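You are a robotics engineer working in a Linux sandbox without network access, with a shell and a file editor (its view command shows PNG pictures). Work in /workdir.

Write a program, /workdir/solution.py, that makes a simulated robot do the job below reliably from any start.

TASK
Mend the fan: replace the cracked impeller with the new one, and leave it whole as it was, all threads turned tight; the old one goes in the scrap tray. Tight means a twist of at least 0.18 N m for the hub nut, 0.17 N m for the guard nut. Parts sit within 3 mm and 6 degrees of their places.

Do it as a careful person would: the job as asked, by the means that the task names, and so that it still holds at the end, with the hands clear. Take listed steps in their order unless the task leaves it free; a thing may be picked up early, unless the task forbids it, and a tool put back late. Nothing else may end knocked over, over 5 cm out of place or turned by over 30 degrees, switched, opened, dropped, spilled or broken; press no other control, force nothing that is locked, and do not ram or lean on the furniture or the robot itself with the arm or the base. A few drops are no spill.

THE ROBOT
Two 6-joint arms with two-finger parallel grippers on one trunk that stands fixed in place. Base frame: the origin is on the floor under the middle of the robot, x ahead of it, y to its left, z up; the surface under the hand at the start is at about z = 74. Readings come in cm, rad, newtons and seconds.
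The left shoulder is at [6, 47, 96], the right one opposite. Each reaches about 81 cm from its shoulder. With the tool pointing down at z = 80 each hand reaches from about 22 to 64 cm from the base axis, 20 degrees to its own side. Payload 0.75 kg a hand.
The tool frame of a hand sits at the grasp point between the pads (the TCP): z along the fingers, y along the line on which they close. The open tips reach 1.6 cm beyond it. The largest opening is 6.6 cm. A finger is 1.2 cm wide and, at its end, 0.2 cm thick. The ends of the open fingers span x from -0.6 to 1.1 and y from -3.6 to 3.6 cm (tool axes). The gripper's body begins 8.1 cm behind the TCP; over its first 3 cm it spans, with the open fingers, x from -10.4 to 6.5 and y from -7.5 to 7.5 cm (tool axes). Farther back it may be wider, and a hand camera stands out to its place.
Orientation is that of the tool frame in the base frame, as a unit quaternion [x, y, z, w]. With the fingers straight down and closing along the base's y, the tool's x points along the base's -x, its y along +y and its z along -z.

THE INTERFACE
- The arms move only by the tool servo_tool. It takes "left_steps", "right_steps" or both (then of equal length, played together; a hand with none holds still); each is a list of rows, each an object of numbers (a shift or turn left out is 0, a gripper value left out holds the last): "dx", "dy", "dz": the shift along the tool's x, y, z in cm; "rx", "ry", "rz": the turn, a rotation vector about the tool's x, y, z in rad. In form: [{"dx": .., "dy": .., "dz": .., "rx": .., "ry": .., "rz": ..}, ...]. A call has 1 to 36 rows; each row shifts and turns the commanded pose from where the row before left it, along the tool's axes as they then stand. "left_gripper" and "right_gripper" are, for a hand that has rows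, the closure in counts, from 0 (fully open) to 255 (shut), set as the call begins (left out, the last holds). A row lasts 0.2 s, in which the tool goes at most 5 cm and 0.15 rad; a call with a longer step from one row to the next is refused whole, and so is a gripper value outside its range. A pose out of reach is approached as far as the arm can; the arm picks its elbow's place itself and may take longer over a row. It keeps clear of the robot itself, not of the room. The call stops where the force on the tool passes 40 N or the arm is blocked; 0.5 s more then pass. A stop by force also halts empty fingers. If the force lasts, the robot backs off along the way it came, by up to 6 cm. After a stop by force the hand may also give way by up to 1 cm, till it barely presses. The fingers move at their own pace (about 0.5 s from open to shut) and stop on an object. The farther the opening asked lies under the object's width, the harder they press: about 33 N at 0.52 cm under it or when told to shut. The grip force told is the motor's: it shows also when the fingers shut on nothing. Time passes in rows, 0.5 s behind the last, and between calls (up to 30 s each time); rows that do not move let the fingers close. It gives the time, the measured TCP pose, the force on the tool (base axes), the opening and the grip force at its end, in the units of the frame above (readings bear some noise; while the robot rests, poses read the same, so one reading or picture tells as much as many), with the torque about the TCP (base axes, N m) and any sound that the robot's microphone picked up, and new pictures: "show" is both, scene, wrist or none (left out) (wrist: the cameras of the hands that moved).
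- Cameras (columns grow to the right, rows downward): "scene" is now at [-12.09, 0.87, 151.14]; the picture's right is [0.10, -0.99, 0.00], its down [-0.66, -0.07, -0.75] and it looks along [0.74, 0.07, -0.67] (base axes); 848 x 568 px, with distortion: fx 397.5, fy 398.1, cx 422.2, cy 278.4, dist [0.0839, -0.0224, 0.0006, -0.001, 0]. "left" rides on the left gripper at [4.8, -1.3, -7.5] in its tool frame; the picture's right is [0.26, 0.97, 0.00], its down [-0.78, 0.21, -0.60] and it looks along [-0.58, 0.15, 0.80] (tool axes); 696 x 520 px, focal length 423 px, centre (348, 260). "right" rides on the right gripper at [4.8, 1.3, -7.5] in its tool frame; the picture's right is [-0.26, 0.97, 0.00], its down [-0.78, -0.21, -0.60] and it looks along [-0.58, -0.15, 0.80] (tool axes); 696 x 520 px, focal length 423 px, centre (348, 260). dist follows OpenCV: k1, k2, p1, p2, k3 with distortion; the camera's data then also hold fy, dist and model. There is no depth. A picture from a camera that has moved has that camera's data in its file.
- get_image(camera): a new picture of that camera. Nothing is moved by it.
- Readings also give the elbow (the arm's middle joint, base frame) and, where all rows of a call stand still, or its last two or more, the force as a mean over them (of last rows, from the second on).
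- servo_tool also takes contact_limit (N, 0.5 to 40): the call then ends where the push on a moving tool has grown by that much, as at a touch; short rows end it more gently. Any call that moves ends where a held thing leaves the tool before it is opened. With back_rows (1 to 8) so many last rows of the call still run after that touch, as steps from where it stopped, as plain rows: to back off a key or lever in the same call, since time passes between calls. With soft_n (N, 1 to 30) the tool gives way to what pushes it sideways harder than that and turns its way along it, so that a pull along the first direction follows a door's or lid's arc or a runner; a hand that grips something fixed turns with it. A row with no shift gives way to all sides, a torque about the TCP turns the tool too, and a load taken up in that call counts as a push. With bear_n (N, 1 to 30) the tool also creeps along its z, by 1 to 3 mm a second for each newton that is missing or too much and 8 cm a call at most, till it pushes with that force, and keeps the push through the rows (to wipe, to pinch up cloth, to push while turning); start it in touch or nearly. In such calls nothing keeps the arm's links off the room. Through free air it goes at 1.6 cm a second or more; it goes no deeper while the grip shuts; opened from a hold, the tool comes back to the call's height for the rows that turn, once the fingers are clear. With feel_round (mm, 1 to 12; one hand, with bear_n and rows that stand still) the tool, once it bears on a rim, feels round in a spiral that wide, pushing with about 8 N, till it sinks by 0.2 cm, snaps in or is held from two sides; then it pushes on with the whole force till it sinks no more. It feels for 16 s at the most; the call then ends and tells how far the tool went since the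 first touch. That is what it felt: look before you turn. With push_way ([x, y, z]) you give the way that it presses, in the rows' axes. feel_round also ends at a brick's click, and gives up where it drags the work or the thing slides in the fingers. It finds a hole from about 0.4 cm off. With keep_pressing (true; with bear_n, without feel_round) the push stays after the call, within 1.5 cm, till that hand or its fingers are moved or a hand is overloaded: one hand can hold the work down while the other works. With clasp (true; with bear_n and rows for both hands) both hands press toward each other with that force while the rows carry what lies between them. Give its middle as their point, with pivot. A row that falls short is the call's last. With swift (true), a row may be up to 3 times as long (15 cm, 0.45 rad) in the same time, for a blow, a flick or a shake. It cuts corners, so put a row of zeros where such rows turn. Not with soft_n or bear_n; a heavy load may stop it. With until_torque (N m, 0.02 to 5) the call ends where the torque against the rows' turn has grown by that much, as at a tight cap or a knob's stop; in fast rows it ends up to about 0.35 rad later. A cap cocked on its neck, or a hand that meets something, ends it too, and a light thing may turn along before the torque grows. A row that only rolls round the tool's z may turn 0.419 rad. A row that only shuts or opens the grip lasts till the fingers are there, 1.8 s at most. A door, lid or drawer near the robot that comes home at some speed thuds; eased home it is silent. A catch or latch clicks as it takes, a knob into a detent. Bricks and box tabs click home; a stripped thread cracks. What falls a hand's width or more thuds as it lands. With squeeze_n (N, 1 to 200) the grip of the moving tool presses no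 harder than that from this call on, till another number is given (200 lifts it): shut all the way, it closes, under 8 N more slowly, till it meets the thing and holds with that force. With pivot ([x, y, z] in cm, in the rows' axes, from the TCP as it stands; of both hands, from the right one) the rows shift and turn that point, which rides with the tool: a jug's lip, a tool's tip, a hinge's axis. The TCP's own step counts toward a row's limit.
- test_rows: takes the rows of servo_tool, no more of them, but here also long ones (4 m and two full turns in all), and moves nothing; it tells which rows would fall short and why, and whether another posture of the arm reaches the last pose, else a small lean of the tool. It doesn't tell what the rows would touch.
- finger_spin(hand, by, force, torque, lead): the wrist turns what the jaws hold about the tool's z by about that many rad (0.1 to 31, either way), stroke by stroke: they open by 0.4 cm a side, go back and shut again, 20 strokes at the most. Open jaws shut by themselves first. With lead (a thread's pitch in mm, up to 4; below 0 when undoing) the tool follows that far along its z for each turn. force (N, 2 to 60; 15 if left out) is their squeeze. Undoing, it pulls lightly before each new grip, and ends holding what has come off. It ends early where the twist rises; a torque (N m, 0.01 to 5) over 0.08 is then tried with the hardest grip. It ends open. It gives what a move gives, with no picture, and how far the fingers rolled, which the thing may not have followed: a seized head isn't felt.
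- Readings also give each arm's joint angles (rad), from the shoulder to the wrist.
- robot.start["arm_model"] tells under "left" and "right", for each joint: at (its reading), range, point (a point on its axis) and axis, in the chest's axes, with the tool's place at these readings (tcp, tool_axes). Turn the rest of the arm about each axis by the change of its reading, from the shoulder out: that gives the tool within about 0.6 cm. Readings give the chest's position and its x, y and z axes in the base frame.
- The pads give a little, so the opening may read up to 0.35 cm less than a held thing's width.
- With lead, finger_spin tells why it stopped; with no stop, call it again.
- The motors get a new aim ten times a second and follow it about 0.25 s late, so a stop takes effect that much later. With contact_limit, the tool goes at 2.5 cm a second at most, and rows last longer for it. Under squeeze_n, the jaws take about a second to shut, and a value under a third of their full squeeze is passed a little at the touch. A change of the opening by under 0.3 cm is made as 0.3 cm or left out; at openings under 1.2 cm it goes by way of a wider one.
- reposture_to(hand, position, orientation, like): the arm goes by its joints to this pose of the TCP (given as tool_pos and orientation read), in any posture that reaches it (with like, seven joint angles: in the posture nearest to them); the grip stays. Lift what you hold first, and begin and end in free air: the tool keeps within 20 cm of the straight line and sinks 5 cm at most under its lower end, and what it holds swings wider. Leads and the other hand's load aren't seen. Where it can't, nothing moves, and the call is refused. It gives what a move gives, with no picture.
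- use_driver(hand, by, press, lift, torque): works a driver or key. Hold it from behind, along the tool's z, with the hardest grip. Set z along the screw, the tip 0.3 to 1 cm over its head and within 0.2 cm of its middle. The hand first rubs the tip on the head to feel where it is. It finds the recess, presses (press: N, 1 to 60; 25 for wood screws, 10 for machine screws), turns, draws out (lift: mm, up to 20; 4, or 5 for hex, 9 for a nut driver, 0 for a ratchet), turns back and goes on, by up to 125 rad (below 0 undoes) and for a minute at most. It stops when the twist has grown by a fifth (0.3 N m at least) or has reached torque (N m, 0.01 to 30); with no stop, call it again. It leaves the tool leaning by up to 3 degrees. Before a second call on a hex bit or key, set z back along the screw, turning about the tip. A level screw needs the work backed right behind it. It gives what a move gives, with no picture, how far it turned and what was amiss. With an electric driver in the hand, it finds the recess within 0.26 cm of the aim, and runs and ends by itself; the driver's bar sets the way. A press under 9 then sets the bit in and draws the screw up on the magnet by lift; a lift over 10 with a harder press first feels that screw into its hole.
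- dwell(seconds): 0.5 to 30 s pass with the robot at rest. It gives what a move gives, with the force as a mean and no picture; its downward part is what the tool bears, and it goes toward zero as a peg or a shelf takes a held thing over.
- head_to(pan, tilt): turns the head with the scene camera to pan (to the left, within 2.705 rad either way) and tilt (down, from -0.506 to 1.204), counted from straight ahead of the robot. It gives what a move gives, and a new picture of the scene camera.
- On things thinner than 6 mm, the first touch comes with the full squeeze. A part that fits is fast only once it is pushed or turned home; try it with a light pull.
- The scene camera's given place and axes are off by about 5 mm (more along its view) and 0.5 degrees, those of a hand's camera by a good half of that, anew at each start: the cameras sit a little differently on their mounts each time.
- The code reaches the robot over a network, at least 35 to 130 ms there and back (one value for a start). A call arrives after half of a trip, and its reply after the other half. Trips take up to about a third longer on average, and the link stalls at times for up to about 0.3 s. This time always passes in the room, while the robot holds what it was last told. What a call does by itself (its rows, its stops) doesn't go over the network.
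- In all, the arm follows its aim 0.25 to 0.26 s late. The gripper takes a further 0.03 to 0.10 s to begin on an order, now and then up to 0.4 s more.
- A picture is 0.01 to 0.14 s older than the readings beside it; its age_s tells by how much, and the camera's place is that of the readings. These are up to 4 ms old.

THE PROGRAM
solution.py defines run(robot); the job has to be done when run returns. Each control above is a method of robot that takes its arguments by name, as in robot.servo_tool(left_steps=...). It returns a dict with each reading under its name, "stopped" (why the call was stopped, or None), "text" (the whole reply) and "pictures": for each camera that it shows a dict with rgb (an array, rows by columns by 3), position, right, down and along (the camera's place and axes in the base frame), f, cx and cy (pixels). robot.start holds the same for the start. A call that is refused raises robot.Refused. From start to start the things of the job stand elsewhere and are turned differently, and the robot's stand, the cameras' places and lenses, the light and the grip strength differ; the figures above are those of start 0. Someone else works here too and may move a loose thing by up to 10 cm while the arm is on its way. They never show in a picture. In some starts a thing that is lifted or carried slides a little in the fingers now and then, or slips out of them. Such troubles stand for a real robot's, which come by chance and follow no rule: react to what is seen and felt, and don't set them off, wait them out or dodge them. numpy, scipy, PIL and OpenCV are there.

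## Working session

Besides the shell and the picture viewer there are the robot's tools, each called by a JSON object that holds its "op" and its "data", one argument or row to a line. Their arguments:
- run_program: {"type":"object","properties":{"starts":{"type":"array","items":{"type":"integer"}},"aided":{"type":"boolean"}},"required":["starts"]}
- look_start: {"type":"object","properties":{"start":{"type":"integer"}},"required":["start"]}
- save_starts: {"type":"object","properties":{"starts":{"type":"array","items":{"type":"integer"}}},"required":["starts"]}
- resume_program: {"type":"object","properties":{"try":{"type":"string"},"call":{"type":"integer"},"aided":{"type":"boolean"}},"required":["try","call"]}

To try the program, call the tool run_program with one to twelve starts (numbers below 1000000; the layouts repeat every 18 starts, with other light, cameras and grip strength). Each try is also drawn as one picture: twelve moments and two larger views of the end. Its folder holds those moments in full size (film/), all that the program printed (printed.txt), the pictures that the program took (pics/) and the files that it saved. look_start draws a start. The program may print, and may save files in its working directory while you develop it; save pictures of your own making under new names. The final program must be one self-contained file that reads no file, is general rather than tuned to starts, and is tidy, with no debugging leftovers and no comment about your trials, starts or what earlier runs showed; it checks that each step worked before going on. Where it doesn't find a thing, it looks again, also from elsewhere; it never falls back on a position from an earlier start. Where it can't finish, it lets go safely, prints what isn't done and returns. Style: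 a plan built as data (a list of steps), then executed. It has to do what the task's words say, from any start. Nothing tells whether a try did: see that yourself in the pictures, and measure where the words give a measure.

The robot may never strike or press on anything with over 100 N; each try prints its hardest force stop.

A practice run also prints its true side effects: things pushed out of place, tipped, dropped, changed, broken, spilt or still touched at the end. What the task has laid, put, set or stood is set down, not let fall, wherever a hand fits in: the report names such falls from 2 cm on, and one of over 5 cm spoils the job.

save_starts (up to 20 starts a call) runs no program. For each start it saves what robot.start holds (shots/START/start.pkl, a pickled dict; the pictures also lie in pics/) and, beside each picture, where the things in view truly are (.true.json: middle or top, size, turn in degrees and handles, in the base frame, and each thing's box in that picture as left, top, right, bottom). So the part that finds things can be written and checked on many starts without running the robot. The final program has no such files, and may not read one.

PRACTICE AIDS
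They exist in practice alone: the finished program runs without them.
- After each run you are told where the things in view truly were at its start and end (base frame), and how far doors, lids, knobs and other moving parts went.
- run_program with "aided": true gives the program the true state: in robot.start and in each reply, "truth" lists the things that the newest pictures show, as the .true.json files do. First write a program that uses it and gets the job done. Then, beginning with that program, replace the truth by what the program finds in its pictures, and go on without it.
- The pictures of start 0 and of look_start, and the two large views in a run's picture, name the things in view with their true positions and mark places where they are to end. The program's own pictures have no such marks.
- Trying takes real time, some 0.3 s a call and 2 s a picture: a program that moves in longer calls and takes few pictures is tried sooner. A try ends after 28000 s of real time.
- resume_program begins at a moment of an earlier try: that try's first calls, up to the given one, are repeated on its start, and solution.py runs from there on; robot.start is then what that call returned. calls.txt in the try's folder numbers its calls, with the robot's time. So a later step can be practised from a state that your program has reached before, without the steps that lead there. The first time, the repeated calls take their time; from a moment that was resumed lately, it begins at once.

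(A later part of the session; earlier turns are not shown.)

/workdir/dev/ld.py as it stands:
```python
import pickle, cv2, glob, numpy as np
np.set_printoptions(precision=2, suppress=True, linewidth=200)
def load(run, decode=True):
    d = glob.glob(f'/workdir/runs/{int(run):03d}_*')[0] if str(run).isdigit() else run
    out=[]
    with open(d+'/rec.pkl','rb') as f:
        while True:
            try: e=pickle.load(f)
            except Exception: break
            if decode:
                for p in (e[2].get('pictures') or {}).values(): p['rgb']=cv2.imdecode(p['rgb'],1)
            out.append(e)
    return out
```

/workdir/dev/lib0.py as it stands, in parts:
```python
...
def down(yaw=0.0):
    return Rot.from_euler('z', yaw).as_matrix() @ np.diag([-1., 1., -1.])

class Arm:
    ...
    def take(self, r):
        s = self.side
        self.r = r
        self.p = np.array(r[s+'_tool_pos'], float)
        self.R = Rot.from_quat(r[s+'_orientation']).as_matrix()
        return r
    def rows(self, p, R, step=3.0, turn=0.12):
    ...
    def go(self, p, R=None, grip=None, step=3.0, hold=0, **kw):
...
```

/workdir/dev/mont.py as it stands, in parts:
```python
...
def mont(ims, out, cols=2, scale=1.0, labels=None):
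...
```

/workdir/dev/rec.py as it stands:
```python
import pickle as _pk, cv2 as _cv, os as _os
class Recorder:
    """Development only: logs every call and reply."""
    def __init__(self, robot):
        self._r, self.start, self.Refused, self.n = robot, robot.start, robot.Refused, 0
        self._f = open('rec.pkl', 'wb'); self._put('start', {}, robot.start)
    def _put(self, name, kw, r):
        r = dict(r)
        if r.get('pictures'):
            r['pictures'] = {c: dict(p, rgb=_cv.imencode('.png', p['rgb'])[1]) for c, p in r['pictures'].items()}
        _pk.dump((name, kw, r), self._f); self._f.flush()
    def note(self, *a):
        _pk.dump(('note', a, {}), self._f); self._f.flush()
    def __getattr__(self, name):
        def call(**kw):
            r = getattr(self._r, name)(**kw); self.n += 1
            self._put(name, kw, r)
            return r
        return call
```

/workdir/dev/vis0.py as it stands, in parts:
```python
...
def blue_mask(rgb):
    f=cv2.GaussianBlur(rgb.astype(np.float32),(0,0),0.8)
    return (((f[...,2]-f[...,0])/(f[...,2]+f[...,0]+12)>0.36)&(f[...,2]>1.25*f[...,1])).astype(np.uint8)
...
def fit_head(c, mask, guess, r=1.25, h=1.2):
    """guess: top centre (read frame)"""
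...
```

```bash
cd /workdir; cat > dev/kin0.py <<'EOF'
import numpy as np
from scipy.spatial.transform import Rotation as Rot
J=[0,1,3,4,5,6]
class Kin:
    def __init__(s,m):
        s.at=np.array(m['at'])[J]; s.pt=np.array(m['point'])[J]+[0,0,96]; s.ax=np.array(m['axis'])[J]; s.ax/=np.linalg.norm(s.ax,axis=1)[:,None]
        s.tcp=np.array(m['tcp'])+[0,0,96]; s.R=Rot.from_matrix(np.array(m['tool_axes']).T).as_matrix()
    def fk(s,q):
        R=np.eye(3);t=np.zeros(3);A=[];P=[]
        for i in range(6):
            A.append(R@s.ax[i]);P.append(R@s.pt[i]+t)
            r=Rot.from_rotvec(s.ax[i]*(q[i]-s.at[i])).as_matrix()
            t=t+R@(s.pt[i]-r@s.pt[i]);R=R@r
        p=R@s.tcp+t;A=np.array(A);P=np.array(P)
        return p,R@s.R,np.vstack([np.cross(A,p-P).T,A.T])
    def ik(s,p,R,q):
        q=np.array(q,float)
        for i in range(30):
            p0,R0,Jm=s.fk(q); e=np.r_[p-p0,Rot.from_matrix(R@R0.T).as_rotvec()]
            if np.abs(e).max()<1e-6:break
            q+=np.linalg.solve(Jm,e)
        return q
EOF
cat > dev/a1.py <<'EOF'
import sys; sys.path.insert(0,'/workdir/dev')
from ld import *; from kin0 import *
for run in ('runs/004_start3','runs/004_start6'):
    E=load(run,False); K=Kin(E[0][2]['arm_model']['left']); prev=None;pq=None;res=[]
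    for i,(n,kw,r) in enumerate(E):
        if n=='note':
            rr=E[i-1][2]; q=np.array(rr['left_joint angles'])[J]
            p,R,_=K.fk(q); res.append(p-rr['left_tool_pos'])
            qc=K.ik(kw[1],kw[2],q)
            if prev is not None and (i<75 or (run[-1]=='6' and 130<i<165)):
                np.set_printoptions(precision=0,formatter={'float':lambda x:'%5.0f'%x})
                print(E[i-1][0][:5],'dcmd',(qc-prev)*1e3,'dq',(q-pq)*1e3,'lag',(qc-q)*1e3) if (run[-1]=='3' or i>130) else None
            prev=qc;pq=q
    np.set_printoptions(precision=3,formatter=None);print(np.mean(res,0),np.std(res,0))
EOF
python3 dev/a1.py
```

```text
servo dcmd [   -0     0     0     0    -0    -0] dq [    0     4    -3     1    -2    -5] lag [   -5    -1    -2    -2    -4    -4]
dwell dcmd [    0     0     0     0     0     0] dq [    0     0     0     0     0     0] lag [   -5    -1    -2    -2    -4    -4]
dwell dcmd [   -0     0    -0     0     0    -0] dq [   -2     2    -4     0     0     0] lag [   -3    -3     2    -2    -4    -4]
dwell dcmd [   -0    -0     0     0    -0    -0] dq [    0     1    -3     0     0    -2] lag [   -3    -4     5    -2    -4    -2]
servo dcmd [   -6   -37   -44   -89   153   -95] dq [   -2   -20   -35   -85   152   -86] lag [   -7   -21    -4    -7    -4   -11]
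servo dcmd [   -0     0    -0     0     0    -0] dq [   -1     0     0     0     4    -1] lag [   -6   -21    -4    -7    -8   -10]
servo dcmd [   -1    24   -46    12    24    -3] dq [   -2     0   -39     7    17    -4] lag [   -6     3   -11    -2    -0    -9]
servo dcmd [   -0     0    -0    -0     0     0] dq [    0     0    -1     0     2     0] lag [   -6     3   -10    -2    -2    -9]
servo dcmd [    1    -3    24    10   -23     3] dq [   -2     0     1     7   -19     0] lag [   -3    -1    13     1    -7    -6]
servo dcmd [    0     0    -0     0     0    -0] dq [    0     0     2     0     0     0] lag [   -3    -1    11     1    -7    -6]
servo dcmd [    1     5   -15    -2    15     3] dq [    0     0     0     0     3     0] lag [   -2     4    -5    -2     6    -3]
servo dcmd [   -0    -0     0    -0    -0     0] dq [    0     0     0     0     2     0] lag [   -2     4    -5    -2     4    -3]
servo dcmd [   27    20    50   -19  -115    63] dq [   19    19    35   -14  -107    51] lag [    6     5    10    -7    -5     9]
servo dcmd [   -0     0    -0     0     0     0] dq [    0     0     2    -2    -3     2] lag [    6     5     8    -5    -2     7]
servo dcmd [  -52  -142    53    38    66   -57] dq [  -43  -119    63    33    56   -44] lag [   -2   -19    -2    -0     8    -6]
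servo dcmd [    0     0    -0    -0     0     0] dq [    0    -2     0     0     0     0] lag [   -2   -17    -2    -0     8    -6]
servo dcmd [    7     8    -7   -12    -0    12] dq [    0     0     1     0     1     0] lag [    5    -8   -10   -12     7     6]
servo dcmd [    0     0     0     0     0     0] dq [    0     0     0     0     0     0] lag [    5    -8   -10   -12     7     6]
dwell dcmd [    0     0     0     0     0     0] dq [    0     0     0     0     0     0] lag [    5    -8   -10   -12     7     6]
dwell dcmd [   -0     0    -0    -0     0    -0] dq [    0    -1    -1     0     0     0] lag [    5    -7    -9   -12     7     6]
dwell dcmd [    0     0    -0    -0     0     0] dq [    1     0    -4    -9     7     2] lag [    4    -7    -5    -3     0     4]
servo dcmd [   -5   -21    19    11     6   -17] dq [    0   -11     9     7     0    -7] lag [   -1   -17     5     1     6    -6]
servo dcmd [   -0     0     0     0    -0    -0] dq [    0     0     2     0     2     0] lag [   -1   -17     3     1     4    -6]
servo dcmd [    6     1    -1    -4    -1     2] dq [    0     0     0     0     2     0] lag [    5   -16     1    -3     1    -4]
servo dcmd [    0     0     0     0     0     0] dq [    0     0     0     0     0     0] lag [    5   -16     1    -3     1    -4]
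servo dcmd [   89   118     2   -38  -131   151] dq [   88    96     0   -38  -121   136] lag [    6     6     3    -3    -8    11]
servo dcmd [    0     0    -0    -0     0     0] dq [    0     2     0    -2     0     0] lag [    6     4     3    -1    -8    11]
servo dcmd [  -92  -144   159    73   -22   -80] dq [  -86  -128   158    68   -29   -65] lag [    1   -12     4     3    -1    -4]
servo dcmd [    0     0    -0    -0    -0     0] dq [    0    -1     2     4     0    -2] lag [    1   -11     2    -1    -1    -2]
servo dcmd [  -11   -12    17     3    -4    -0] dq [  -10    -9    12     7    -2    -3] lag [   -0   -14     7    -4    -3     1]
servo dcmd [   -0     0     0     0    -0    -0] dq [    0     0     2     2    -2     0] lag [   -0   -14     5    -6    -1     1]
servo dcmd [   -7    12   -28     0    16     0] dq [   -2     0   -14    -2    16    -2] lag [   -6    -2    -8    -4    -1     3]
servo dcmd [    0     0     0     0     0     0] dq [    0     0     0     0     0     0] lag [   -6    -2    -8    -4    -1     3]
servo dcmd [    1    -5     3    -6     1     5] dq [   -2     0    -2     0     0     0] lag [   -2    -7    -4   -10     0     8]
servo dcmd [   -0     0    -0    -0     0    -0] dq [    0    -2     0     0     0     0] lag [   -2    -5    -4   -10     0     8]
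[-0.005 -0.002 -0.014] [0.027 0.03  0.033]
servo dcmd [   -0     0    -0     0    -0     0] dq [    0     0     0    -6    -5     0] lag [   -2    -5     0   -23     0    17]
servo dcmd [    2   -12    35    -3   -29    10] dq [    0     0    30    -5   -23     7] lag [    0   -17     6   -21    -6    20]
servo dcmd [   -0     0    -0     0     0    -0] dq [    0    -1     0     0    -1     0] lag [    0   -16     6   -21    -5    20]
servo dcmd [    4     1    -9     6     8     0] dq [    0     0     2     2     0     7] lag [    5   -14    -6   -18     2    13]
servo dcmd [    0     0     0     0     0     0] dq [    0     0     0     0     0     0] lag [    5   -14    -6   -18     2    13]
servo dcmd [ -164  -104    42    66    16  -123] dq [ -154  -102    38    64    12  -111] lag [   -5   -16    -2   -16     6     1]
servo dcmd [    0    -0    -0    -0     0     0] dq [    0    -1     0     2     0     0] lag [   -5   -15    -2   -18     6     1]
servo dcmd [  159    79     6  -101  -102   133] dq [  145    66     2   -91   -89   110] lag [    9    -1     2   -28    -7    24]
servo dcmd [    0     0    -0     0     0    -0] dq [    2     0     0    -1    -6     0] lag [    7    -1     2   -27    -1    24]
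servo dcmd [   -0    16   -28   -15    21    13] dq [    2    17   -17   -20    21    22] lag [    5    -2    -9   -22    -1    15]
servo dcmd [    0     0    -0    -0     0     0] dq [    0     0    -2     0     0     0] lag [    5    -2    -7   -22    -1    15]
dwell dcmd [    0     0    -0    -0     0     0] dq [    0     0    -2     0     0     0] lag [    5    -2    -5   -22    -1    15]
dwell dcmd [    0    -0     0    -0    -0     0] dq [    0     2    -2     0     2     0] lag [    5    -4    -3   -22    -3    15]
dwell dcmd [    0     0    -0    -0    -0     0] dq [    2     0    -3    -1     0     0] lag [    3    -4    -0   -21    -3    15]
servo dcmd [   15    21   -10    -7    -6    11] dq [   12    16     0    -7   -14    11] lag [    6     1   -10   -21     5    15]
servo dcmd [    0     0     0    -0    -0     0] dq [    2     0     0     0     0     2] lag [    4     1   -10   -21     5    13]
servo dcmd [   -6    -3     2    -0    -3    -6] dq [    0     0     0     0     0     0] lag [   -2    -2    -8   -21     1     7]
[ 0.007  0.001 -0.003] [0.025 0.03  0.032]
```

```bash
cd /workdir; cat > dev/a2.py <<'EOF'
import sys; sys.path.insert(0,'/workdir/dev')
from ld import *; from kin0 import *
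import os
for run in ('runs/004_start3','runs/004_start6'):
    E=load(run,False); K=Kin(E[0][2]['arm_model']['left']); rows=[];k=0
    print(E[0][2]['left_orientation'],E[0][2]['left_joint angles'],E[0][2]['arm_model']['left']['at'])
    for i,(n,kw,r) in enumerate(E):
        if n=='note' and E[i-1][0]=='servo_tool':
            rr=E[i-1][2]; q=np.array(rr['left_joint angles'])[J]
            k+=1
            if k%2==0: rows.append((q,K.ik(kw[1],kw[2],q)))
    q=np.array([r[0] for r in rows]);c=np.array([r[1] for r in rows]);dq=np.diff(q,axis=0)*1e3;lag=(c-q)[1:]*1e3
    for b in range(3):
        sl=slice(max(0,b*22-1),b*22+21)
        print('base',b,q[b*22+3])
        for j in range(6):
            up=lag[sl,j][dq[sl,j]>6];dn=lag[sl,j][dq[sl,j]<-6]
            print('  j',j,'mid %.1f half %.1f'%((np.median(up)+np.median(dn))/2,(np.median(up)-np.median(dn))/2),np.round(up).astype(int),np.round(dn).astype(int))
EOF
python3 dev/a2.py
```

```text
[0.002, 1.0, 0.008, -0.006] [0.86, 0.03, 0.0, 1.347, 0.0, 1.785, 0.857] [0.8608, 0.02897, 0.00017, 1.34792, -0.00052, 1.7853, 0.85696]
base 0 [ 0.68  0.37  1.35  0.    1.48 -0.07]
  j 0 mid 1.1 half 3.0 [6 6 2 1] [-2  1  0 -5 -5 -1]
  j 1 mid -6.3 half 10.1 [ 5  4  8 -4 -3] [-21 -17 -17 -11 -14 -16 -15]
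  j 2 mid -0.4 half 5.8 [ 8 -2  3  2  5  7  7] [ -4 -10  -8 -10   3  -2]
  j 3 mid -2.2 half 0.9 [-2  1  0 -1 -6 -5 -1] [-7 -5 -1 -5 -1 -1]
  j 4 mid -1.9 half 0.8 [-8 -2  8  4 -1  1  1 -2 -3] [-7 -2 -8 -1 -1 -4]
  j 5 mid 1.2 half 5.4 [ 7 11  0] [-10  -6  -2  -7   0  -5  -3  -1]
base 1 [-0.22  0.07  2.1  -0.01  1.03 -0.05]
  j 0 mid 1.4 half 3.8 [ 7  5 -1  1  6] [ 2 -7 -9 -9 -2 -3  0 -1]
  j 1 mid -6.9 half 6.7 [-1  3  1 -9 -1  4] [  1 -18 -21 -15 -12 -10]
  j 2 mid -2.0 half 6.7 [ 0  5 -5  7  9  4  6  3] [ -9 -11 -11  -7  -8  -7 -12]
  j 3 mid -19.1 half 1.3 [-22 -17 -21 -18 -17] [-20 -20 -21 -24 -22 -20 -19]
  j 4 mid -1.6 half 1.9 [ -7   2   1   4   5   0  -4 -10] [ -3 -11  -8  -6   0  -1  -4  -3]
  j 5 mid 8.4 half 4.5 [15 11  9 12 16 13  5 15 15] [15  0 -2  1  9  6]
base 2 [ 0.32  0.52  1.16 -0.02  1.52 -0.01]
  j 0 mid 2.7 half 4.1 [ 7  7  3 10  3] [ 2 -4 -4 -4 -1  3  0]
  j 1 mid -15.0 half 13.2 [-1  1 -2 -9 -2 -8  3] [-28 -23 -29]
  j 2 mid 6.4 half 5.8 [18 10 14 12  6] [  5  -2   3  15  -3 -12   1  11   2   0 -14 -16]
  j 3 mid -8.8 half 1.3 [-8 -7 -4 -9] [-13 -11 -10 -10  -9 -10 -11]
  j 4 mid -4.5 half -0.0 [-13  -3  -9 -17  -6   3  -9 -14   1  -3   4   2] [ -8  -4 -13  -3  -4]
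  j 5 mid 0.7 half 6.9 [-2  9  7 14  4  9] [-5 -7 -6 -2 -6]
[0.002, 1.0, 0.008, -0.006] [0.871, 0.098, 0.0, 1.429, 0.0, 1.635, 0.867] [0.87074, 0.09774, 0.00017, 1.4296, 0.0, 1.63502, 0.86691]
base 0 [ 0.68  0.37  1.35  0.01  1.47 -0.08]
  j 0 mid 1.4 half 4.8 [4 6 6 7] [ 0 -5 -3 -3  0 -3 -3]
  j 1 mid -6.7 half 10.0 [3 8 2 3 3] [-18 -17 -15 -17 -17 -15 -12]
  j 2 mid -0.5 half 5.3 [11  3  2  6  6  6  4  3] [ -5 -10  -6  -6  -7  -5]
  j 3 mid -5.4 half 2.2 [-2 -4 -1 -5 -3] [-10  -7  -8  -9  -4  -4]
  j 4 mid 0.1 half 0.6 [-1  2  3 -2 -2  1  2] [-3 -5  3  0  0  2 -7]
  j 5 mid 2.1 half 6.5 [9 9 4] [ 1 -8 -4 -9 -1  0 -5 -8 -3]
base 1 [-0.22  0.07  2.1  -0.01  1.02 -0.05]
  j 0 mid 0.6 half 5.7 [9 7 4 6 6] [-8 -5 -4 -5 -4 -1 -5 -6]
  j 1 mid -7.6 half 8.2 [-1 -2  1  1  1  3] [  2 -15 -16 -22 -17]
  j 2 mid -4.6 half 6.4 [-2  6 -2  3  1  9  4 -1] [-11  -7 -10 -11 -12 -11 -16]
  j 3 mid -20.5 half 1.5 [-18 -22 -21 -19 -18 -19] [-21 -25 -23 -27 -22 -21 -21]
  j 4 mid 0.8 half 1.5 [-1  6 -1  2 -1  1  3  7  4] [ 3  0 -5 -1  5 -5 -2  0 -4 -1]
  j 5 mid 10.7 half 5.4 [20 13 24 15 13 16 17 15 18] [ 5  1  5 10  9 12  5  4]
base 2 [ 0.32  0.51  1.18 -0.01  1.51 -0.02]
  j 0 mid 2.6 half 4.3 [ 7  5  4  8 10] [ 2 -3 -3 -4  1  1 -2]
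  j 1 mid -11.2 half 12.0 [ 4  5  2 -1  1  6 -1 -4 -2] [-23 -23 -21]
  j 2 mid 3.5 half 6.3 [10 10  8 16] [ -7 -10  -6  -4  -2   2  -2 -12   1   3  -3]
  j 3 mid -10.9 half 2.1 [-11  -9  -8  -4 -12  -9  -9] [-13 -13 -10 -14 -12 -14]
  j 4 mid -5.8 half 1.1 [ -4   0  -5  -5  -3  -8 -10  -9  -2  -4 -10  -3] [ -5  -7 -11   1 -11]
  j 5 mid 4.1 half 4.5 [-1 10  9 10  6  9] [ 1 -2  0 -1  3]
```

```bash
cd /workdir; cat > dev/e4.py <<'EOF'
def path_rows(L, poses):
    out=[]
    for p,R in poses:
        t=L.cR.T@(p-L.cp); rv=Rot.from_matrix(L.cR.T@R).as_rotvec()
        out.append(dict(zip(('dx','dy','dz','rx','ry','rz'), map(float,[*t,*rv])))); L.cp,L.cR=p,R
    return out
def run(robot):
    robot=Recorder(robot)
    L, Rr = Arm(robot,'left'), Arm(robot,'right')
    L.cR=down(0); Rr.cR=down(0)
    K=Kin(robot.start['arm_model']['left'])
    L.show=lambda t:None
    rng=np.random.default_rng(0)
    Rr.go([30,-35,105], down(0))
    band=np.array([6,-13,10,8,8,9])*1e-3
    for base,yaw in (([40,18,97],-0.7),([35,55,90],0.2)):
      base=np.array(base,float)
      for name,amp,n,rep in (('none',0,1,1),('a',1.5,10,1),('b',1.5,6,2),('c',2.2,12,1),('d',1.3,4,1)):
        errs=[]
        for k in range(6):
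            L.go(base+rng.uniform(-2,2,3),Rot.from_rotvec(rng.uniform(-1,1,3)*0.04).as_matrix()@down(yaw))
            L.go(base,down(yaw))
            q=np.array(L.r['left_joint angles'])[J]; qc=K.ik(base,down(yaw),q); Jm=K.fk(qc)[2]
            poses=[]
            for i in range(n):
                d=Jm@(band*amp*(1-0.8*i/n)*(-1)**i)
                poses+= [(base+d[:3],Rot.from_rotvec(d[3:]).as_matrix()@down(yaw))]*rep
            poses+=[(base,down(yaw))]*2
            L.take(robot.servo_tool(left_steps=path_rows(L,poses)))
            q=np.array(L.r['left_joint angles'])[J]
            errs.append(np.r_[(qc-q)*1e3,(L.p-base)*10])
        np.set_printoptions(precision=1)
        print(name,'mean',np.mean(errs,0),'std',np.std(errs,0))
EOF
cat dev/rec.py dev/lib0.py dev/kin0.py dev/e4.py > solution.py
```

```text
(no output)
```

{"op": "run_program", "data": {
  "starts": [3],
  "aided": true
}}

```text
start 3: the program ran to its end; ended at 261 s after 181 calls; force stops 0; side effects: none; picture: runs/005_start3/film.png
truly, at the start (base frame, cm): fan frame middle [40.3, 10.6, 79.7], turned -91.0 degrees; new impeller middle [42.1, 39.6, 76.0], turned -129.0 degrees; fan guard middle [41.4, 10.6, 86.3], turned -91.0 degrees; hub nut middle [40.3, 10.6, 85.0], turned -91.0 degrees; guard nut middle [50.2, 10.5, 85.7], turned -91.0 degrees; guard nut middle [35.5, 19.3, 85.7], turned -91.0 degrees; guard nut middle [35.2, 2.1, 85.7], turned -91.0 degrees; cracked impeller middle [40.3, 10.6, 81.8], turned -91.0 degrees; fan scrap top [38.5, -18.6, 74.4], turned -73.0 degrees; scrap tray middle [38.5, -18.6, 75.7], turned -73.0 degrees; leaflet middle [68.0, 14.0, 87.3], turned -94.0 degrees
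truly, at the end (base frame, cm): fan frame middle [40.3, 10.6, 79.7], turned -91.0 degrees; new impeller middle [42.1, 39.6, 76.0], turned -129.0 degrees; fan guard middle [41.4, 10.6, 86.3], turned -91.0 degrees; hub nut middle [40.3, 10.6, 85.0], turned -91.0 degrees; guard nut middle [50.2, 10.5, 85.7], turned -91.0 degrees; guard nut middle [35.5, 19.3, 85.7], turned -91.0 degrees; guard nut middle [35.2, 2.1, 85.7], turned -91.0 degrees; cracked impeller middle [40.3, 10.6, 81.8], turned -91.0 degrees; fan scrap top [38.5, -18.6, 74.4], turned -73.0 degrees; scrap tray middle [38.5, -18.6, 75.7], turned -73.0 degrees
go right t 2.6 cmd [ 30. -35. 105.] err [0.48 0.47 0.61] rot [-0.46  0.57  0.23] F [1.9, 0.9, 1.2] T [0.03, -0.02, -0.06] open 6.59 0.0 None
none mean [  0.8 -23.9   9.5   2.  -19.7   3.1  -0.5   1.6  -7.8] std [3.1 2.1 3.9 2.1 2.5 4.4 1.1 1.3 0.7]
a mean [ -1.5 -10.2   2.9   3.  -20.7   2.9  -2.4   2.2  -3.5] std [1.5 2.3 3.8 1.  3.4 2.4 0.4 0.6 1.2]
b mean [  1.  -13.9   4.9   4.7 -17.7   4.3  -0.7   2.6  -4.5] std [2.3 2.2 4.5 1.4 3.4 2.2 0.7 1.1 1.3]
c mean [  1.2 -12.2   1.7   3.5 -15.2   2.9  -1.1   2.6  -4.8] std [2.  1.6 4.5 1.1 1.5 2.8 1.1 0.7 0.8]
d mean [  0.8  -6.2  -5.8   4.  -14.2   1.9  -2.4   3.7  -4.3] std [2.1 4.7 4.1 1.  4.  2.1 0.7 1.2 1.3]
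none mean [  5.5  -0.2  10.4   2.5 -25.7   6.1  -2.    1.5   2.5] std [4.3 8.6 8.4 3.  3.8 6.2 2.2 1.2 1.8]
a mean [ -0.3  -1.1   3.9   2.1 -20.5   4.   -2.6  -0.4   0.9] std [2.  2.8 1.1 1.1 2.8 3.1 0.8 0.3 0.8]
b mean [  1.3  -4.2   5.    2.  -19.5   3.6  -2.3   0.3   0.2] std [4.  1.5 1.8 1.4 4.4 3.7 1.  0.9 0.4]
c mean [  1.8  -3.2   8.2   1.6 -19.8   3.6  -1.4   0.5   1.2] std [2.5 2.1 2.5 1.2 2.6 1.1 1.  0.7 0.8]
d mean [  1.8  -2.1   4.9   0.8 -20.5   2.1  -2.5   0.1   0.8] std [4.  2.7 2.4 1.7 5.2 2.8 1.  1.1 0.5]
```

```bash
cd /workdir
cat > dev/mot1.py <<'EOF'
import numpy as np, cv2
from scipy.spatial.transform import Rotation as Rot
np.set_printoptions(precision=2, suppress=True, linewidth=200)
J=[0,1,3,4,5,6]
BAND=np.array([6,-13,10,8,8,9])*1e-3
def rot(v): return Rot.from_rotvec(v).as_matrix()
def rotvec(R): return Rot.from_matrix(R).as_rotvec()
def down(yaw=0.0): return rot([0,0,yaw]) @ np.diag([-1., 1., -1.])
def counts(w): return int(round(np.clip(255*(1-w/6.6),0,255)))
class Arm:
    def __init__(self, robot, side):
        self.robot, self.side = robot, side
        self.K=Kin(robot.start['arm_model'][side])
        self.take(robot.start); self.sync()
    def take(self, r):
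        s = self.side; self.r = r
        self.q = np.array(r[s+'_joint angles'])[J]
        self.p = np.array(r[s+'_tool_pos'], float)
        self.R = Rot.from_quat(r[s+'_orientation']).as_matrix()
        self.F = np.array(r[s+'_wrist_force']); self.T=np.array(r[s+'_torque']); self.w=r[s+'_opening']
        return r
    def sync(self): self.cp, self.cR = self.p.copy(), self.R.copy()
    def rows(self, poses):
        out=[]
        for p,R in poses:
            out.append(dict(zip(('dx','dy','dz','rx','ry','rz'), map(float,[*(self.cR.T@(p-self.cp)),*rotvec(self.cR.T@R)])))); self.cp,self.cR=p,R
        return out
    def play(self, poses, width=None, **kw):
        rows=self.rows(poses)
        while rows:
            a = {self.side+'_steps': rows[:36]}; rows = rows[36:]
            if width is not None: a[self.side+'_gripper'] = counts(width)
            r = self.take(self.robot.servo_tool(**a, **kw))
            if r['stopped'] or kw.get('bear_n') or kw.get('soft_n'): self.sync(); break
        return r
    def line(self,p,R,step=3.0,turn=0.13):
        rv=rotvec(self.cR.T@R)
        n=int(max(1,np.ceil(np.linalg.norm(p-self.cp)/step),np.ceil(np.linalg.norm(rv)/turn)))
        return [(self.cp+(p-self.cp)*k/n,self.cR@rot(rv*k/n)) for k in range(1,n+1)]
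    def go(self,p=None,R=None,step=3.0,hold=0,turn=0.13,**kw):
        p=self.cp if p is None else np.array(p,float); R=self.cR if R is None else R
        return self.play(self.line(p,R,step,turn)+[(p,R)]*hold,**kw)
    def settle(self,p,R=None,tol=0.1,n=3,step=3.0,**kw):
        p=np.array(p,float); R=self.cR if R is None else R
        for k in range(n):
            Jm=self.K.fk(self.K.ik(p,R,self.q))[2]
            d=[Jm@(BAND*1.5*(1-0.08*i)*(-1)**i) for i in range(10)]
            self.play(self.line(p,R,step)+[(p+e[:3],rot(e[3:])@R) for e in d]+[(p,R)],**kw)
            self.sync()
            if np.linalg.norm(self.p-p)<tol and np.linalg.norm(rotvec(R@self.R.T))<0.01: break
        self.show('settle%d'%k,p,R)
    def show(self, tag, p=None,R=None):
        r, s = self.r, self.side
        p=self.cp if p is None else p; R=self.cR if R is None else R
        print(tag, '#',getattr(self.robot,'n',0),'t', r['time_s'], 'p', self.p, 'err', self.p-p, 'rot', np.degrees(rotvec(self.R @ R.T)).round(1), 'q6 %.2f'%self.q[5],
              'F', self.F, 'T', self.T, 'w', self.w, r[s+'_grip_force'], r['stopped'] or '', r['text'].split('head pan')[1].split('\n',1)[1:] , flush=True)
    def look(self,tag=''):
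        r=self.robot.get_image(camera=self.side); self.truth=r.get('truth'); self.robot.note('pic',tag)
        return r['pictures'][self.side]
def things(tr, name): return [t for t in tr if t['name'] == name]
def truth(tr,*names):
    print('   truth',[(t['name'],t.get('centre'),t['yaw'],t.get('tilt')) for t in tr or [] if t['name'] in names])
EOF
cat > dev/e5.py <<'EOF'
def run(robot):
    robot=Recorder(robot)
    L, Rr = Arm(robot,'left'), Arm(robot,'right')
    S = robot.start
    Rr.go([30,-35,105], down(0))
    R=down(-0.8)
    c=np.array(things(S['truth'],'guard nut')[1]['centre'])+[0,0,1.1]
    L.settle(c+[0,0,4],R,width=3.6)
    for dz in (2.5,2.5):
        pic=L.look('nut')
        c,rms=fit_head(pic,blue_mask(pic['rgb']),c); print('nut',c,rms)
        L.settle(c+[0,0,dz],R)
    L.settle(c+[0,0,0.7],R)
    L.look('nut')
    L.go(width=0,hold=4); L.show('grip')
    L.look('nut'); truth(L.truth,'guard nut')
    for i in range(3):
        L.take(robot.finger_spin(hand='left',by=-12,force=30,lead=-1.0)); L.show('spin'); L.sync()
        L.look('spin'); truth(L.truth,'guard nut','fan frame')
        if L.w<2.6: break
    L.go(L.cp+[0,0,2.5],step=0.5); L.show('lift'); L.look('lift'); truth(L.truth,'guard nut','fan frame')
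    L.go(L.cp+[0,0,2.5],step=0.5); L.show('lift'); L.look('lift'); truth(L.truth,'guard nut','fan frame')
EOF
cat dev/rec.py dev/kin0.py dev/mot1.py dev/vis0.py dev/e5.py > solution.py
cat > dev/sh.py <<'EOF'
"""python3 dev/sh.py run [first last] : montage of wrist pictures"""
import sys; sys.path.insert(0,'/workdir/dev')
from ld import *; from mont import *
def pics(run,cam=None):
    E=load(run); out=[]; n=0
    for i,(nm,kw,r) in enumerate(E):
        if nm not in('note','start'): n+=1
        if nm!='start':
            for c,p in (r.get('pictures') or {}).items():
                tag=E[i+1][1][1] if i+1<len(E) and E[i+1][0]=='note' and E[i+1][1][0]=='pic' else ''
                if cam is None or c==cam: out.append(dict(p,tag=tag,n=n,cam=c,truth=r.get('truth')))
    return out
if __name__=='__main__':
    import argparse
    a=argparse.ArgumentParser();a.add_argument('run');a.add_argument('sel',nargs='?',default=':');a.add_argument('-c',default='0,340,100,600');a.add_argument('-s',type=float,default=1);a.add_argument('-n',type=int,default=3);a.add_argument('-t',default='');a.add_argument('-g',type=float,default=0.75);a.add_argument('-cam',default='left')
    a=a.parse_args();P=pics(a.run,a.cam);P=list(enumerate(P))
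    if a.t: P=[p for p in P if any(t in p[1]['tag'] for t in a.t.split(','))]
    P=eval('P['+a.sel+']') if ':' in a.sel else [P[int(i)] for i in a.sel.split(',')]
    y0,y1,x0,x1=map(int,a.c.split(','))
    mont([(255*(p['rgb'][y0:y1,x0:x1,::-1]/255.)**a.g).astype(np.uint8) for i,p in P],'/workdir/v/a.png',a.n,a.s,[f"{i} #{p['n']} {p['tag']}" for i,p in P])
EOF
```

```text
(no output)
```

{"op": "run_program", "data": {
  "starts": [1],
  "aided": true
}}

```text
start 1: the program ran to its end; ended at 222 s after 24 calls; force stops 0; side effects: none; picture: runs/006_start1/film.png
truly, at the start (base frame, cm): fan frame middle [41.7, 22.0, 79.7], turned -71.0 degrees; new impeller middle [52.4, 58.6, 76.0], turned 141.0 degrees; fan guard middle [42.7, 22.3, 86.3], turned -71.0 degrees; hub nut middle [41.7, 22.0, 85.0], turned -71.0 degrees; guard nut middle [51.1, 25.1, 85.7], turned -71.0 degrees; guard nut middle [34.3, 28.5, 85.7], turned -71.0 degrees; guard nut middle [39.7, 12.3, 85.7], turned -71.0 degrees; cracked impeller middle [41.7, 22.0, 81.8], turned -71.0 degrees; fan scrap top [37.0, -15.7, 74.4], turned -89.0 degrees; scrap tray middle [37.0, -15.7, 75.7], turned -89.0 degrees; leaflet middle [73.5, 12.2, 87.3], turned -105.0 degrees
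truly, at the end (base frame, cm): fan frame middle [41.6, 22.0, 79.7], turned -71.0 degrees; new impeller middle [52.4, 58.6, 76.0], turned 141.0 degrees; fan guard middle [42.6, 22.3, 86.3], turned -71.0 degrees; hub nut middle [41.6, 22.0, 85.0], turned -71.0 degrees; guard nut middle [51.0, 25.2, 85.7], turned -78.0 degrees; guard nut middle [34.1, 28.5, 86.2], turned 19.0 degrees; guard nut middle [39.7, 12.3, 85.7], turned -71.0 degrees; cracked impeller middle [41.6, 22.0, 81.8], turned -71.0 degrees; fan scrap top [37.0, -15.7, 74.4], turned -89.0 degrees; scrap tray middle [37.0, -15.7, 75.7], turned -89.0 degrees; leaflet middle [73.5, 12.2, 87.3], turned -105.0 degrees
6 -0.21 F [-0.9  0.3  0. ] T [-0.06  0.   -0.01] w 3.59 0.0  []
nut [34.47 28.01 85.93] 2.206118354631592
settle2 # 8 t 19.3 p [34.44 28.11 88.33] err [-0.03  0.1  -0.1 ] rot [0.3 0.1 0.2] q6 -0.21 F [-0.2 -0.3 -0.2] T [0.   0.04 0.02] w 3.59 0.0  []
settle2 # 11 t 28.3 p [34.49 27.98 86.52] err [ 0.02 -0.03 -0.11] rot [-0.1  0.  -0.2] q6 -0.22 F [ 1.6  0.6 -0.3] T [ 0.04  0.   -0.01] w 3.59 0.0  []
grip # 13 t 30.2 p [34.54 28.02 86.53] err [0.05 0.04 0.01] rot [ 0.1 -0.  -0. ] q6 -0.22 F [ 2.4  0.  -1. ] T [-0.03  0.12 -0.02] w 2.34 33.2  []
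   truth [('guard nut', [51.0, 25.1, 85.7], -71.0, 0), ('guard nut', [34.2, 28.5, 85.7], -71.0, 0), ('guard nut', [39.7, 12.3, 85.7], -71.0, 0)]
spin # 15 t 98.3 p [34.35 28.03 87.58] err [-0.14  0.05  1.06] rot [  0.1   1.7 160.3] q6 2.56 F [-0.3 -0.6 -0.2] T [ 0.03 -0.01  0.01] w 6.59 0.0  ['fingers rolled: -9.076\nstrokes: 4']
   truth [('fan frame', [41.7, 22.0, 79.7], -71.0, 0), ('guard nut', [51.0, 25.2, 85.7], -78.0, 0), ('guard nut', [34.2, 28.5, 85.8], 90.0, 0), ('guard nut', [39.7, 12.3, 85.7], -71.0, 0)]
spin # 17 t 159.1 p [34.08 28.31 87.62] err [-0.27  0.28  0.04] rot [  0.4  -1.1 -34.1] q6 1.97 F [ 0.5  0.  -0.2] T [0.02 0.   0.01] w 3.63 0.1  ['fingers rolled: -12.008\nstrokes: 5']
   truth [('fan frame', [41.6, 22.0, 79.7], -71.0, 0), ('guard nut', [51.0, 25.2, 85.7], -77.0, 0), ('guard nut', [34.1, 28.5, 86.0], 56.0, 0), ('guard nut', [39.7, 12.3, 85.7], -71.0, 0)]
spin # 19 t 218.6 p [34.11 28.27 87.72] err [ 0.03 -0.04  0.1 ] rot [ -0.3  -0.2 -35.6] q6 1.34 F [ 0.5 -0.6  0. ] T [ 0.02 -0.06  0.01] w 3.63 0.0  ['fingers rolled: -12.008\nstrokes: 5']
   truth [('fan frame', [41.6, 22.0, 79.7], -71.0, 0), ('guard nut', [51.0, 25.2, 85.7], -78.0, 0), ('guard nut', [34.1, 28.5, 86.2], 19.0, 0), ('guard nut', [39.7, 12.3, 85.7], -71.0, 0)]
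lift # 21 t 220.2 p [33.9  28.44 89.61] err [-0.21  0.17 -0.61] rot [ 0.5  0.6 -0.2] q6 1.34 F [-0.3  0.1 -1.4] T [-0.03 -0.03 -0.03] w 3.63 0.0  []
   truth [('fan frame', [41.6, 22.0, 79.7], -71.0, 0), ('guard nut', [51.0, 25.2, 85.7], -78.0, 0), ('guard nut', [34.1, 28.5, 86.2], 19.0, 0), ('guard nut', [39.7, 12.3, 85.7], -71.0, 0)]
lift # 23 t 221.9 p [33.94 28.44 92.03] err [-0.17  0.17 -0.69] rot [ 0.6  0.7 -0.3] q6 1.34 F [ 0.   0.4 -0.8] T [-0.05 -0.02 -0.02] w 3.63 0.0  []
   truth [('fan frame', [41.6, 22.0, 79.7], -71.0, 0), ('guard nut', [51.0, 25.2, 85.7], -78.0, 0), ('guard nut', [34.1, 28.5, 86.2], 19.0, 0), ('guard nut', [39.7, 12.3, 85.7], -71.0, 0)]
```

```bash
cd /workdir; cat runs/006_start1/printed.txt | head -4; python3 dev/sh.py 6
```

```text
settle0 # 2 t 7.2 p [34.37 28.44 90.83] err [ 0.07 -0.06  0.03] rot [ 0.   0.1 -0.1] q6 -0.22 F [0.5 0.4 0.1] T [-0.03  0.02  0.02] w 3.59 0.1  []
nut [34.46 28.02 85.83] 1.6615203828022143
settle0 # 4 t 10.3 p [34.46 28.08 88.38] err [0.   0.06 0.05] rot [0.  0.  0.2] q6 -0.21 F [-0.9  0.3  0. ] T [-0.06  0.   -0.01] w 3.59 0.0  []
nut [34.47 28.01 85.93] 2.206118354631592
```

View /workdir/v/a.png

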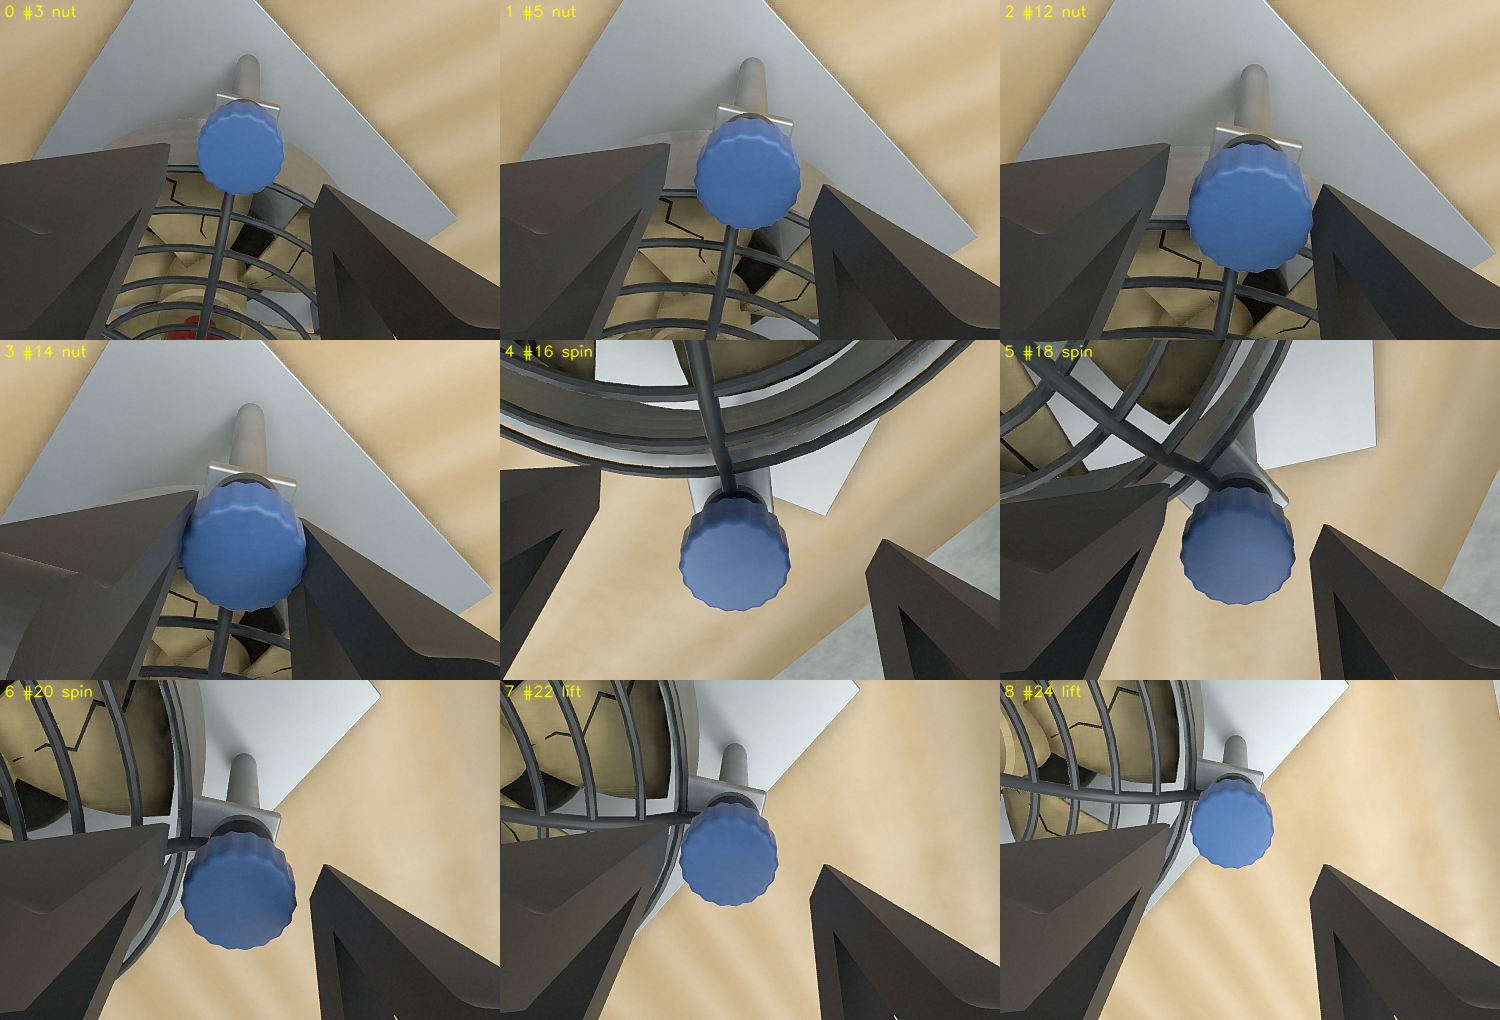

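```bash
cd /workdir; ls -la --time-style=full-iso runs/004_start3 runs/004_start6 runs/006_start1 | grep -E "solution|printed|film.png"
cat > dev/e6.py <<'EOF'
def roll(L,q6,width,dz=0,pre=1,**kw):
    a=-(q6-L.q[5]); n=int(np.ceil(abs(a)/0.415)); p,R=L.cp,L.cR
    return L.play([(p,R)]*pre+[(p+[0,0,dz*k/n],R@rot([0,0,a*k/n])) for k in range(1,n+1)],width=width,**kw)
def run(robot):
    robot=Recorder(robot)
    L, Rr = Arm(robot,'left'), Arm(robot,'right')
    S = robot.start
    Rr.go([30,-35,105], down(0))
    R=down(-0.8)
    c=np.array(things(S['truth'],'guard nut')[1]['centre'])+[0,0,1.1]
    c=np.array([34.4,28.1,86.5])
    L.settle(c+[0,0,4],R,width=3.6)
    L.settle(c+[0,0,0.5],R)
    for k in range(12):
        roll(L,-2.85,3.6); L.show('back')
        roll(L,2.85,0,dz=0.09); L.show('turn')
        L.look('turn'); truth(L.truth,'guard nut')
        if k>=5:
            p0=L.cp.copy(); z0=L.p[2]
            L.go(L.cp+[0,0,1.2],step=0.6); L.show('pull')
            if L.p[2]-z0>0.5: break
            L.go(p0)
    L.go(L.cp+[0,0,2],step=0.5); L.show('lift'); L.look('lift'); truth(L.truth,'guard nut','fan frame')
    L.go(L.cp+[0,0,2.5],step=0.5); L.show('lift'); L.look('lift'); truth(L.truth,'guard nut','fan frame')
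EOF
cat dev/rec.py dev/kin0.py dev/mot1.py dev/vis0.py dev/e6.py > solution.py
```

```text
-rw-r--r-- 1 agent agent 1199079 1970-01-01 00:00:00.000000000 +0000 film.png
-rw-r--r-- 1 agent agent     143 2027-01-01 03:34:58.260886973 +0000 printed.txt
-rw-r--r-- 1 agent agent    3751 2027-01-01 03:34:56.555064479 +0000 solution.py
-rw-r--r-- 1 agent agent 1245018 1970-01-01 00:00:00.000000000 +0000 film.png
-rw-r--r-- 1 agent agent     144 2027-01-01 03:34:58.192886970 +0000 printed.txt
-rw-r--r-- 1 agent agent    3751 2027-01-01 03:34:56.699779653 +0000 solution.py
-rw-r--r-- 1 agent agent 1093905 1970-01-01 00:00:00.000000000 +0000 film.png
-rw-r--r-- 1 agent agent    2771 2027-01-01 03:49:14.176923074 +0000 printed.txt
-rw-r--r-- 1 agent agent    7579 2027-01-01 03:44:35.867696136 +0000 solution.py
```

{"op": "run_program", "data": {
  "starts": [1],
  "aided": true
}}

```text
start 1: the program ran to its end; ended at 57 s after 26 calls; force stops 0; side effects: none; picture: runs/007_start1/film.png
truly, at the start (base frame, cm): fan frame middle [41.7, 22.0, 79.7], turned -71.0 degrees; new impeller middle [52.4, 58.6, 76.0], turned 141.0 degrees; fan guard middle [42.7, 22.3, 86.3], turned -71.0 degrees; hub nut middle [41.7, 22.0, 85.0], turned -71.0 degrees; guard nut middle [51.1, 25.1, 85.7], turned -71.0 degrees; guard nut middle [34.3, 28.5, 85.7], turned -71.0 degrees; guard nut middle [39.7, 12.3, 85.7], turned -71.0 degrees; cracked impeller middle [41.7, 22.0, 81.8], turned -71.0 degrees; fan scrap top [37.0, -15.7, 74.4], turned -89.0 degrees; scrap tray middle [37.0, -15.7, 75.7], turned -89.0 degrees; leaflet middle [73.5, 12.2, 87.3], turned -105.0 degrees
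truly, at the end (base frame, cm): fan frame middle [41.9, 20.8, 79.7], turned -88.0 degrees; new impeller middle [52.4, 58.6, 76.0], turned 141.0 degrees; fan guard middle [42.9, 20.9, 86.3], turned -88.0 degrees; hub nut middle [41.9, 20.8, 85.0], turned -88.0 degrees; guard nut middle [51.8, 21.2, 85.7], turned -88.0 degrees; guard nut middle [36.6, 29.2, 85.7], turned -62.0 degrees; guard nut middle [37.2, 12.1, 85.7], turned -88.0 degrees; cracked impeller middle [41.9, 20.8, 81.8], turned -88.0 degrees; fan scrap top [37.0, -15.7, 74.4], turned -89.0 degrees; scrap tray middle [37.0, -15.7, 75.7], turned -89.0 degrees; leaflet middle [73.5, 12.2, 87.3], turned -105.0 degrees
. ] q6 -2.81 F [-7.6  3.7  7.5] T [ 0.15 -0.11  0.26] w 3.63 0.9  []
turn # 11 t 29.4 p [34.19 26.96 87.52] err [-0.13  0.08 -0.  ] rot [ 0.3  0.  -0.7] q6 2.82 F [-1.5  0.2  1.1] T [ 0.04  0.06 -0.03] w 0.0 23.8  []
   truth [('guard nut', [51.8, 21.2, 85.7], -88.0, 0), ('guard nut', [36.6, 29.2, 85.7], -62.0, 0), ('guard nut', [37.2, 12.1, 85.7], -88.0, 0)]
back # 13 t 33.2 p [33.9  26.96 87.65] err [-0.42  0.08  0.13] rot [0.3 0.7 1.1] q6 -2.82 F [-7.1  3.2  4.3] T [ 0.08 -0.02  0.24] w 3.63 1.4  []
turn # 14 t 37.0 p [34.23 26.93 87.68] err [-0.09  0.05  0.07] rot [ 0.2 -0.  -0.7] q6 2.81 F [ 0.  -0.2 -0.4] T [ 0.    0.02 -0.01] w 0.0 23.4  []
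   truth [('guard nut', [51.8, 21.2, 85.7], -88.0, 0), ('guard nut', [36.6, 29.2, 85.7], -62.0, 0), ('guard nut', [37.2, 12.1, 85.7], -88.0, 0)]
back # 16 t 41.0 p [33.94 27.   87.74] err [-0.38  0.12  0.13] rot [0.4 0.5 0.6] q6 -2.82 F [-6.6  4.2  5.5] T [ 0.09 -0.04  0.26] w 3.63 1.4  []
turn # 17 t 44.8 p [34.17 26.88 87.82] err [-0.15  0.    0.12] rot [ 0.1  0.1 -0.7] q6 2.83 F [-1.2  0.5  0.1] T [-0.01  0.05 -0.01] w 0.0 23.2  []
   truth [('guard nut', [51.8, 21.2, 85.7], -88.0, 0), ('guard nut', [36.6, 29.2, 85.7], -62.0, 0), ('guard nut', [37.2, 12.1, 85.7], -88.0, 0)]
back # 19 t 48.6 p [34.01 26.98 87.83] err [-0.31  0.1   0.13] rot [0.4 0.4 1.1] q6 -2.82 F [-4.6  1.9  3. ] T [ 0.02 -0.03  0.2 ] w 3.63 1.0  []
turn # 20 t 52.4 p [34.09 26.94 87.89] err [-0.23  0.06  0.1 ] rot [ 0.3  0.  -1. ] q6 2.81 F [-1.2  0.5 -1.1] T [-0.03 -0.02  0.  ] w 0.0 25.0  []
   truth [('guard nut', [51.8, 21.2, 85.7], -88.0, 0), ('guard nut', [36.6, 29.2, 85.7], -62.0, 0), ('guard nut', [37.2, 12.1, 85.7], -88.0, 0)]
pull # 22 t 53.7 p [33.97 27.03 88.53] err [-0.35  0.15 -0.46] rot [ 0.7  0.8 -0.6] q6 2.82 F [-0.8  0.2 -1.1] T [ 0.01 -0.05 -0.03] w 0.0 24.7  []
lift # 23 t 55.1 p [34.09 26.97 90.56] err [-0.23  0.09 -0.43] rot [ 0.7  0.9 -0.5] q6 2.82 F [ 0.4  0.5 -1.8] T [-0.01 -0.04 -0.03] w 0.0 24.8  []
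   truth [('fan frame', [41.9, 20.8, 79.7], -88.0, 0), ('guard nut', [51.8, 21.2, 85.7], -88.0, 0), ('guard nut', [36.6, 29.2, 85.7], -62.0, 0), ('guard nut', [37.2, 12.1, 85.7], -88.0, 0)]
lift # 25 t 56.8 p [34.02 26.98 93.09] err [-0.3  0.1 -0.4] rot [ 0.6  0.9 -0.5] q6 2.82 F [ 0.3 -0.2 -1.6] T [-0.02 -0.01 -0.04] w 0.0 24.3  []
   truth [('fan frame', [41.9, 20.8, 79.7], -88.0, 0), ('guard nut', [51.8, 21.2, 85.7], -88.0, 0), ('guard nut', [36.6, 29.2, 85.7], -62.0, 0), ('guard nut', [37.2, 12.1, 85.7], -88.0, 0)]
```

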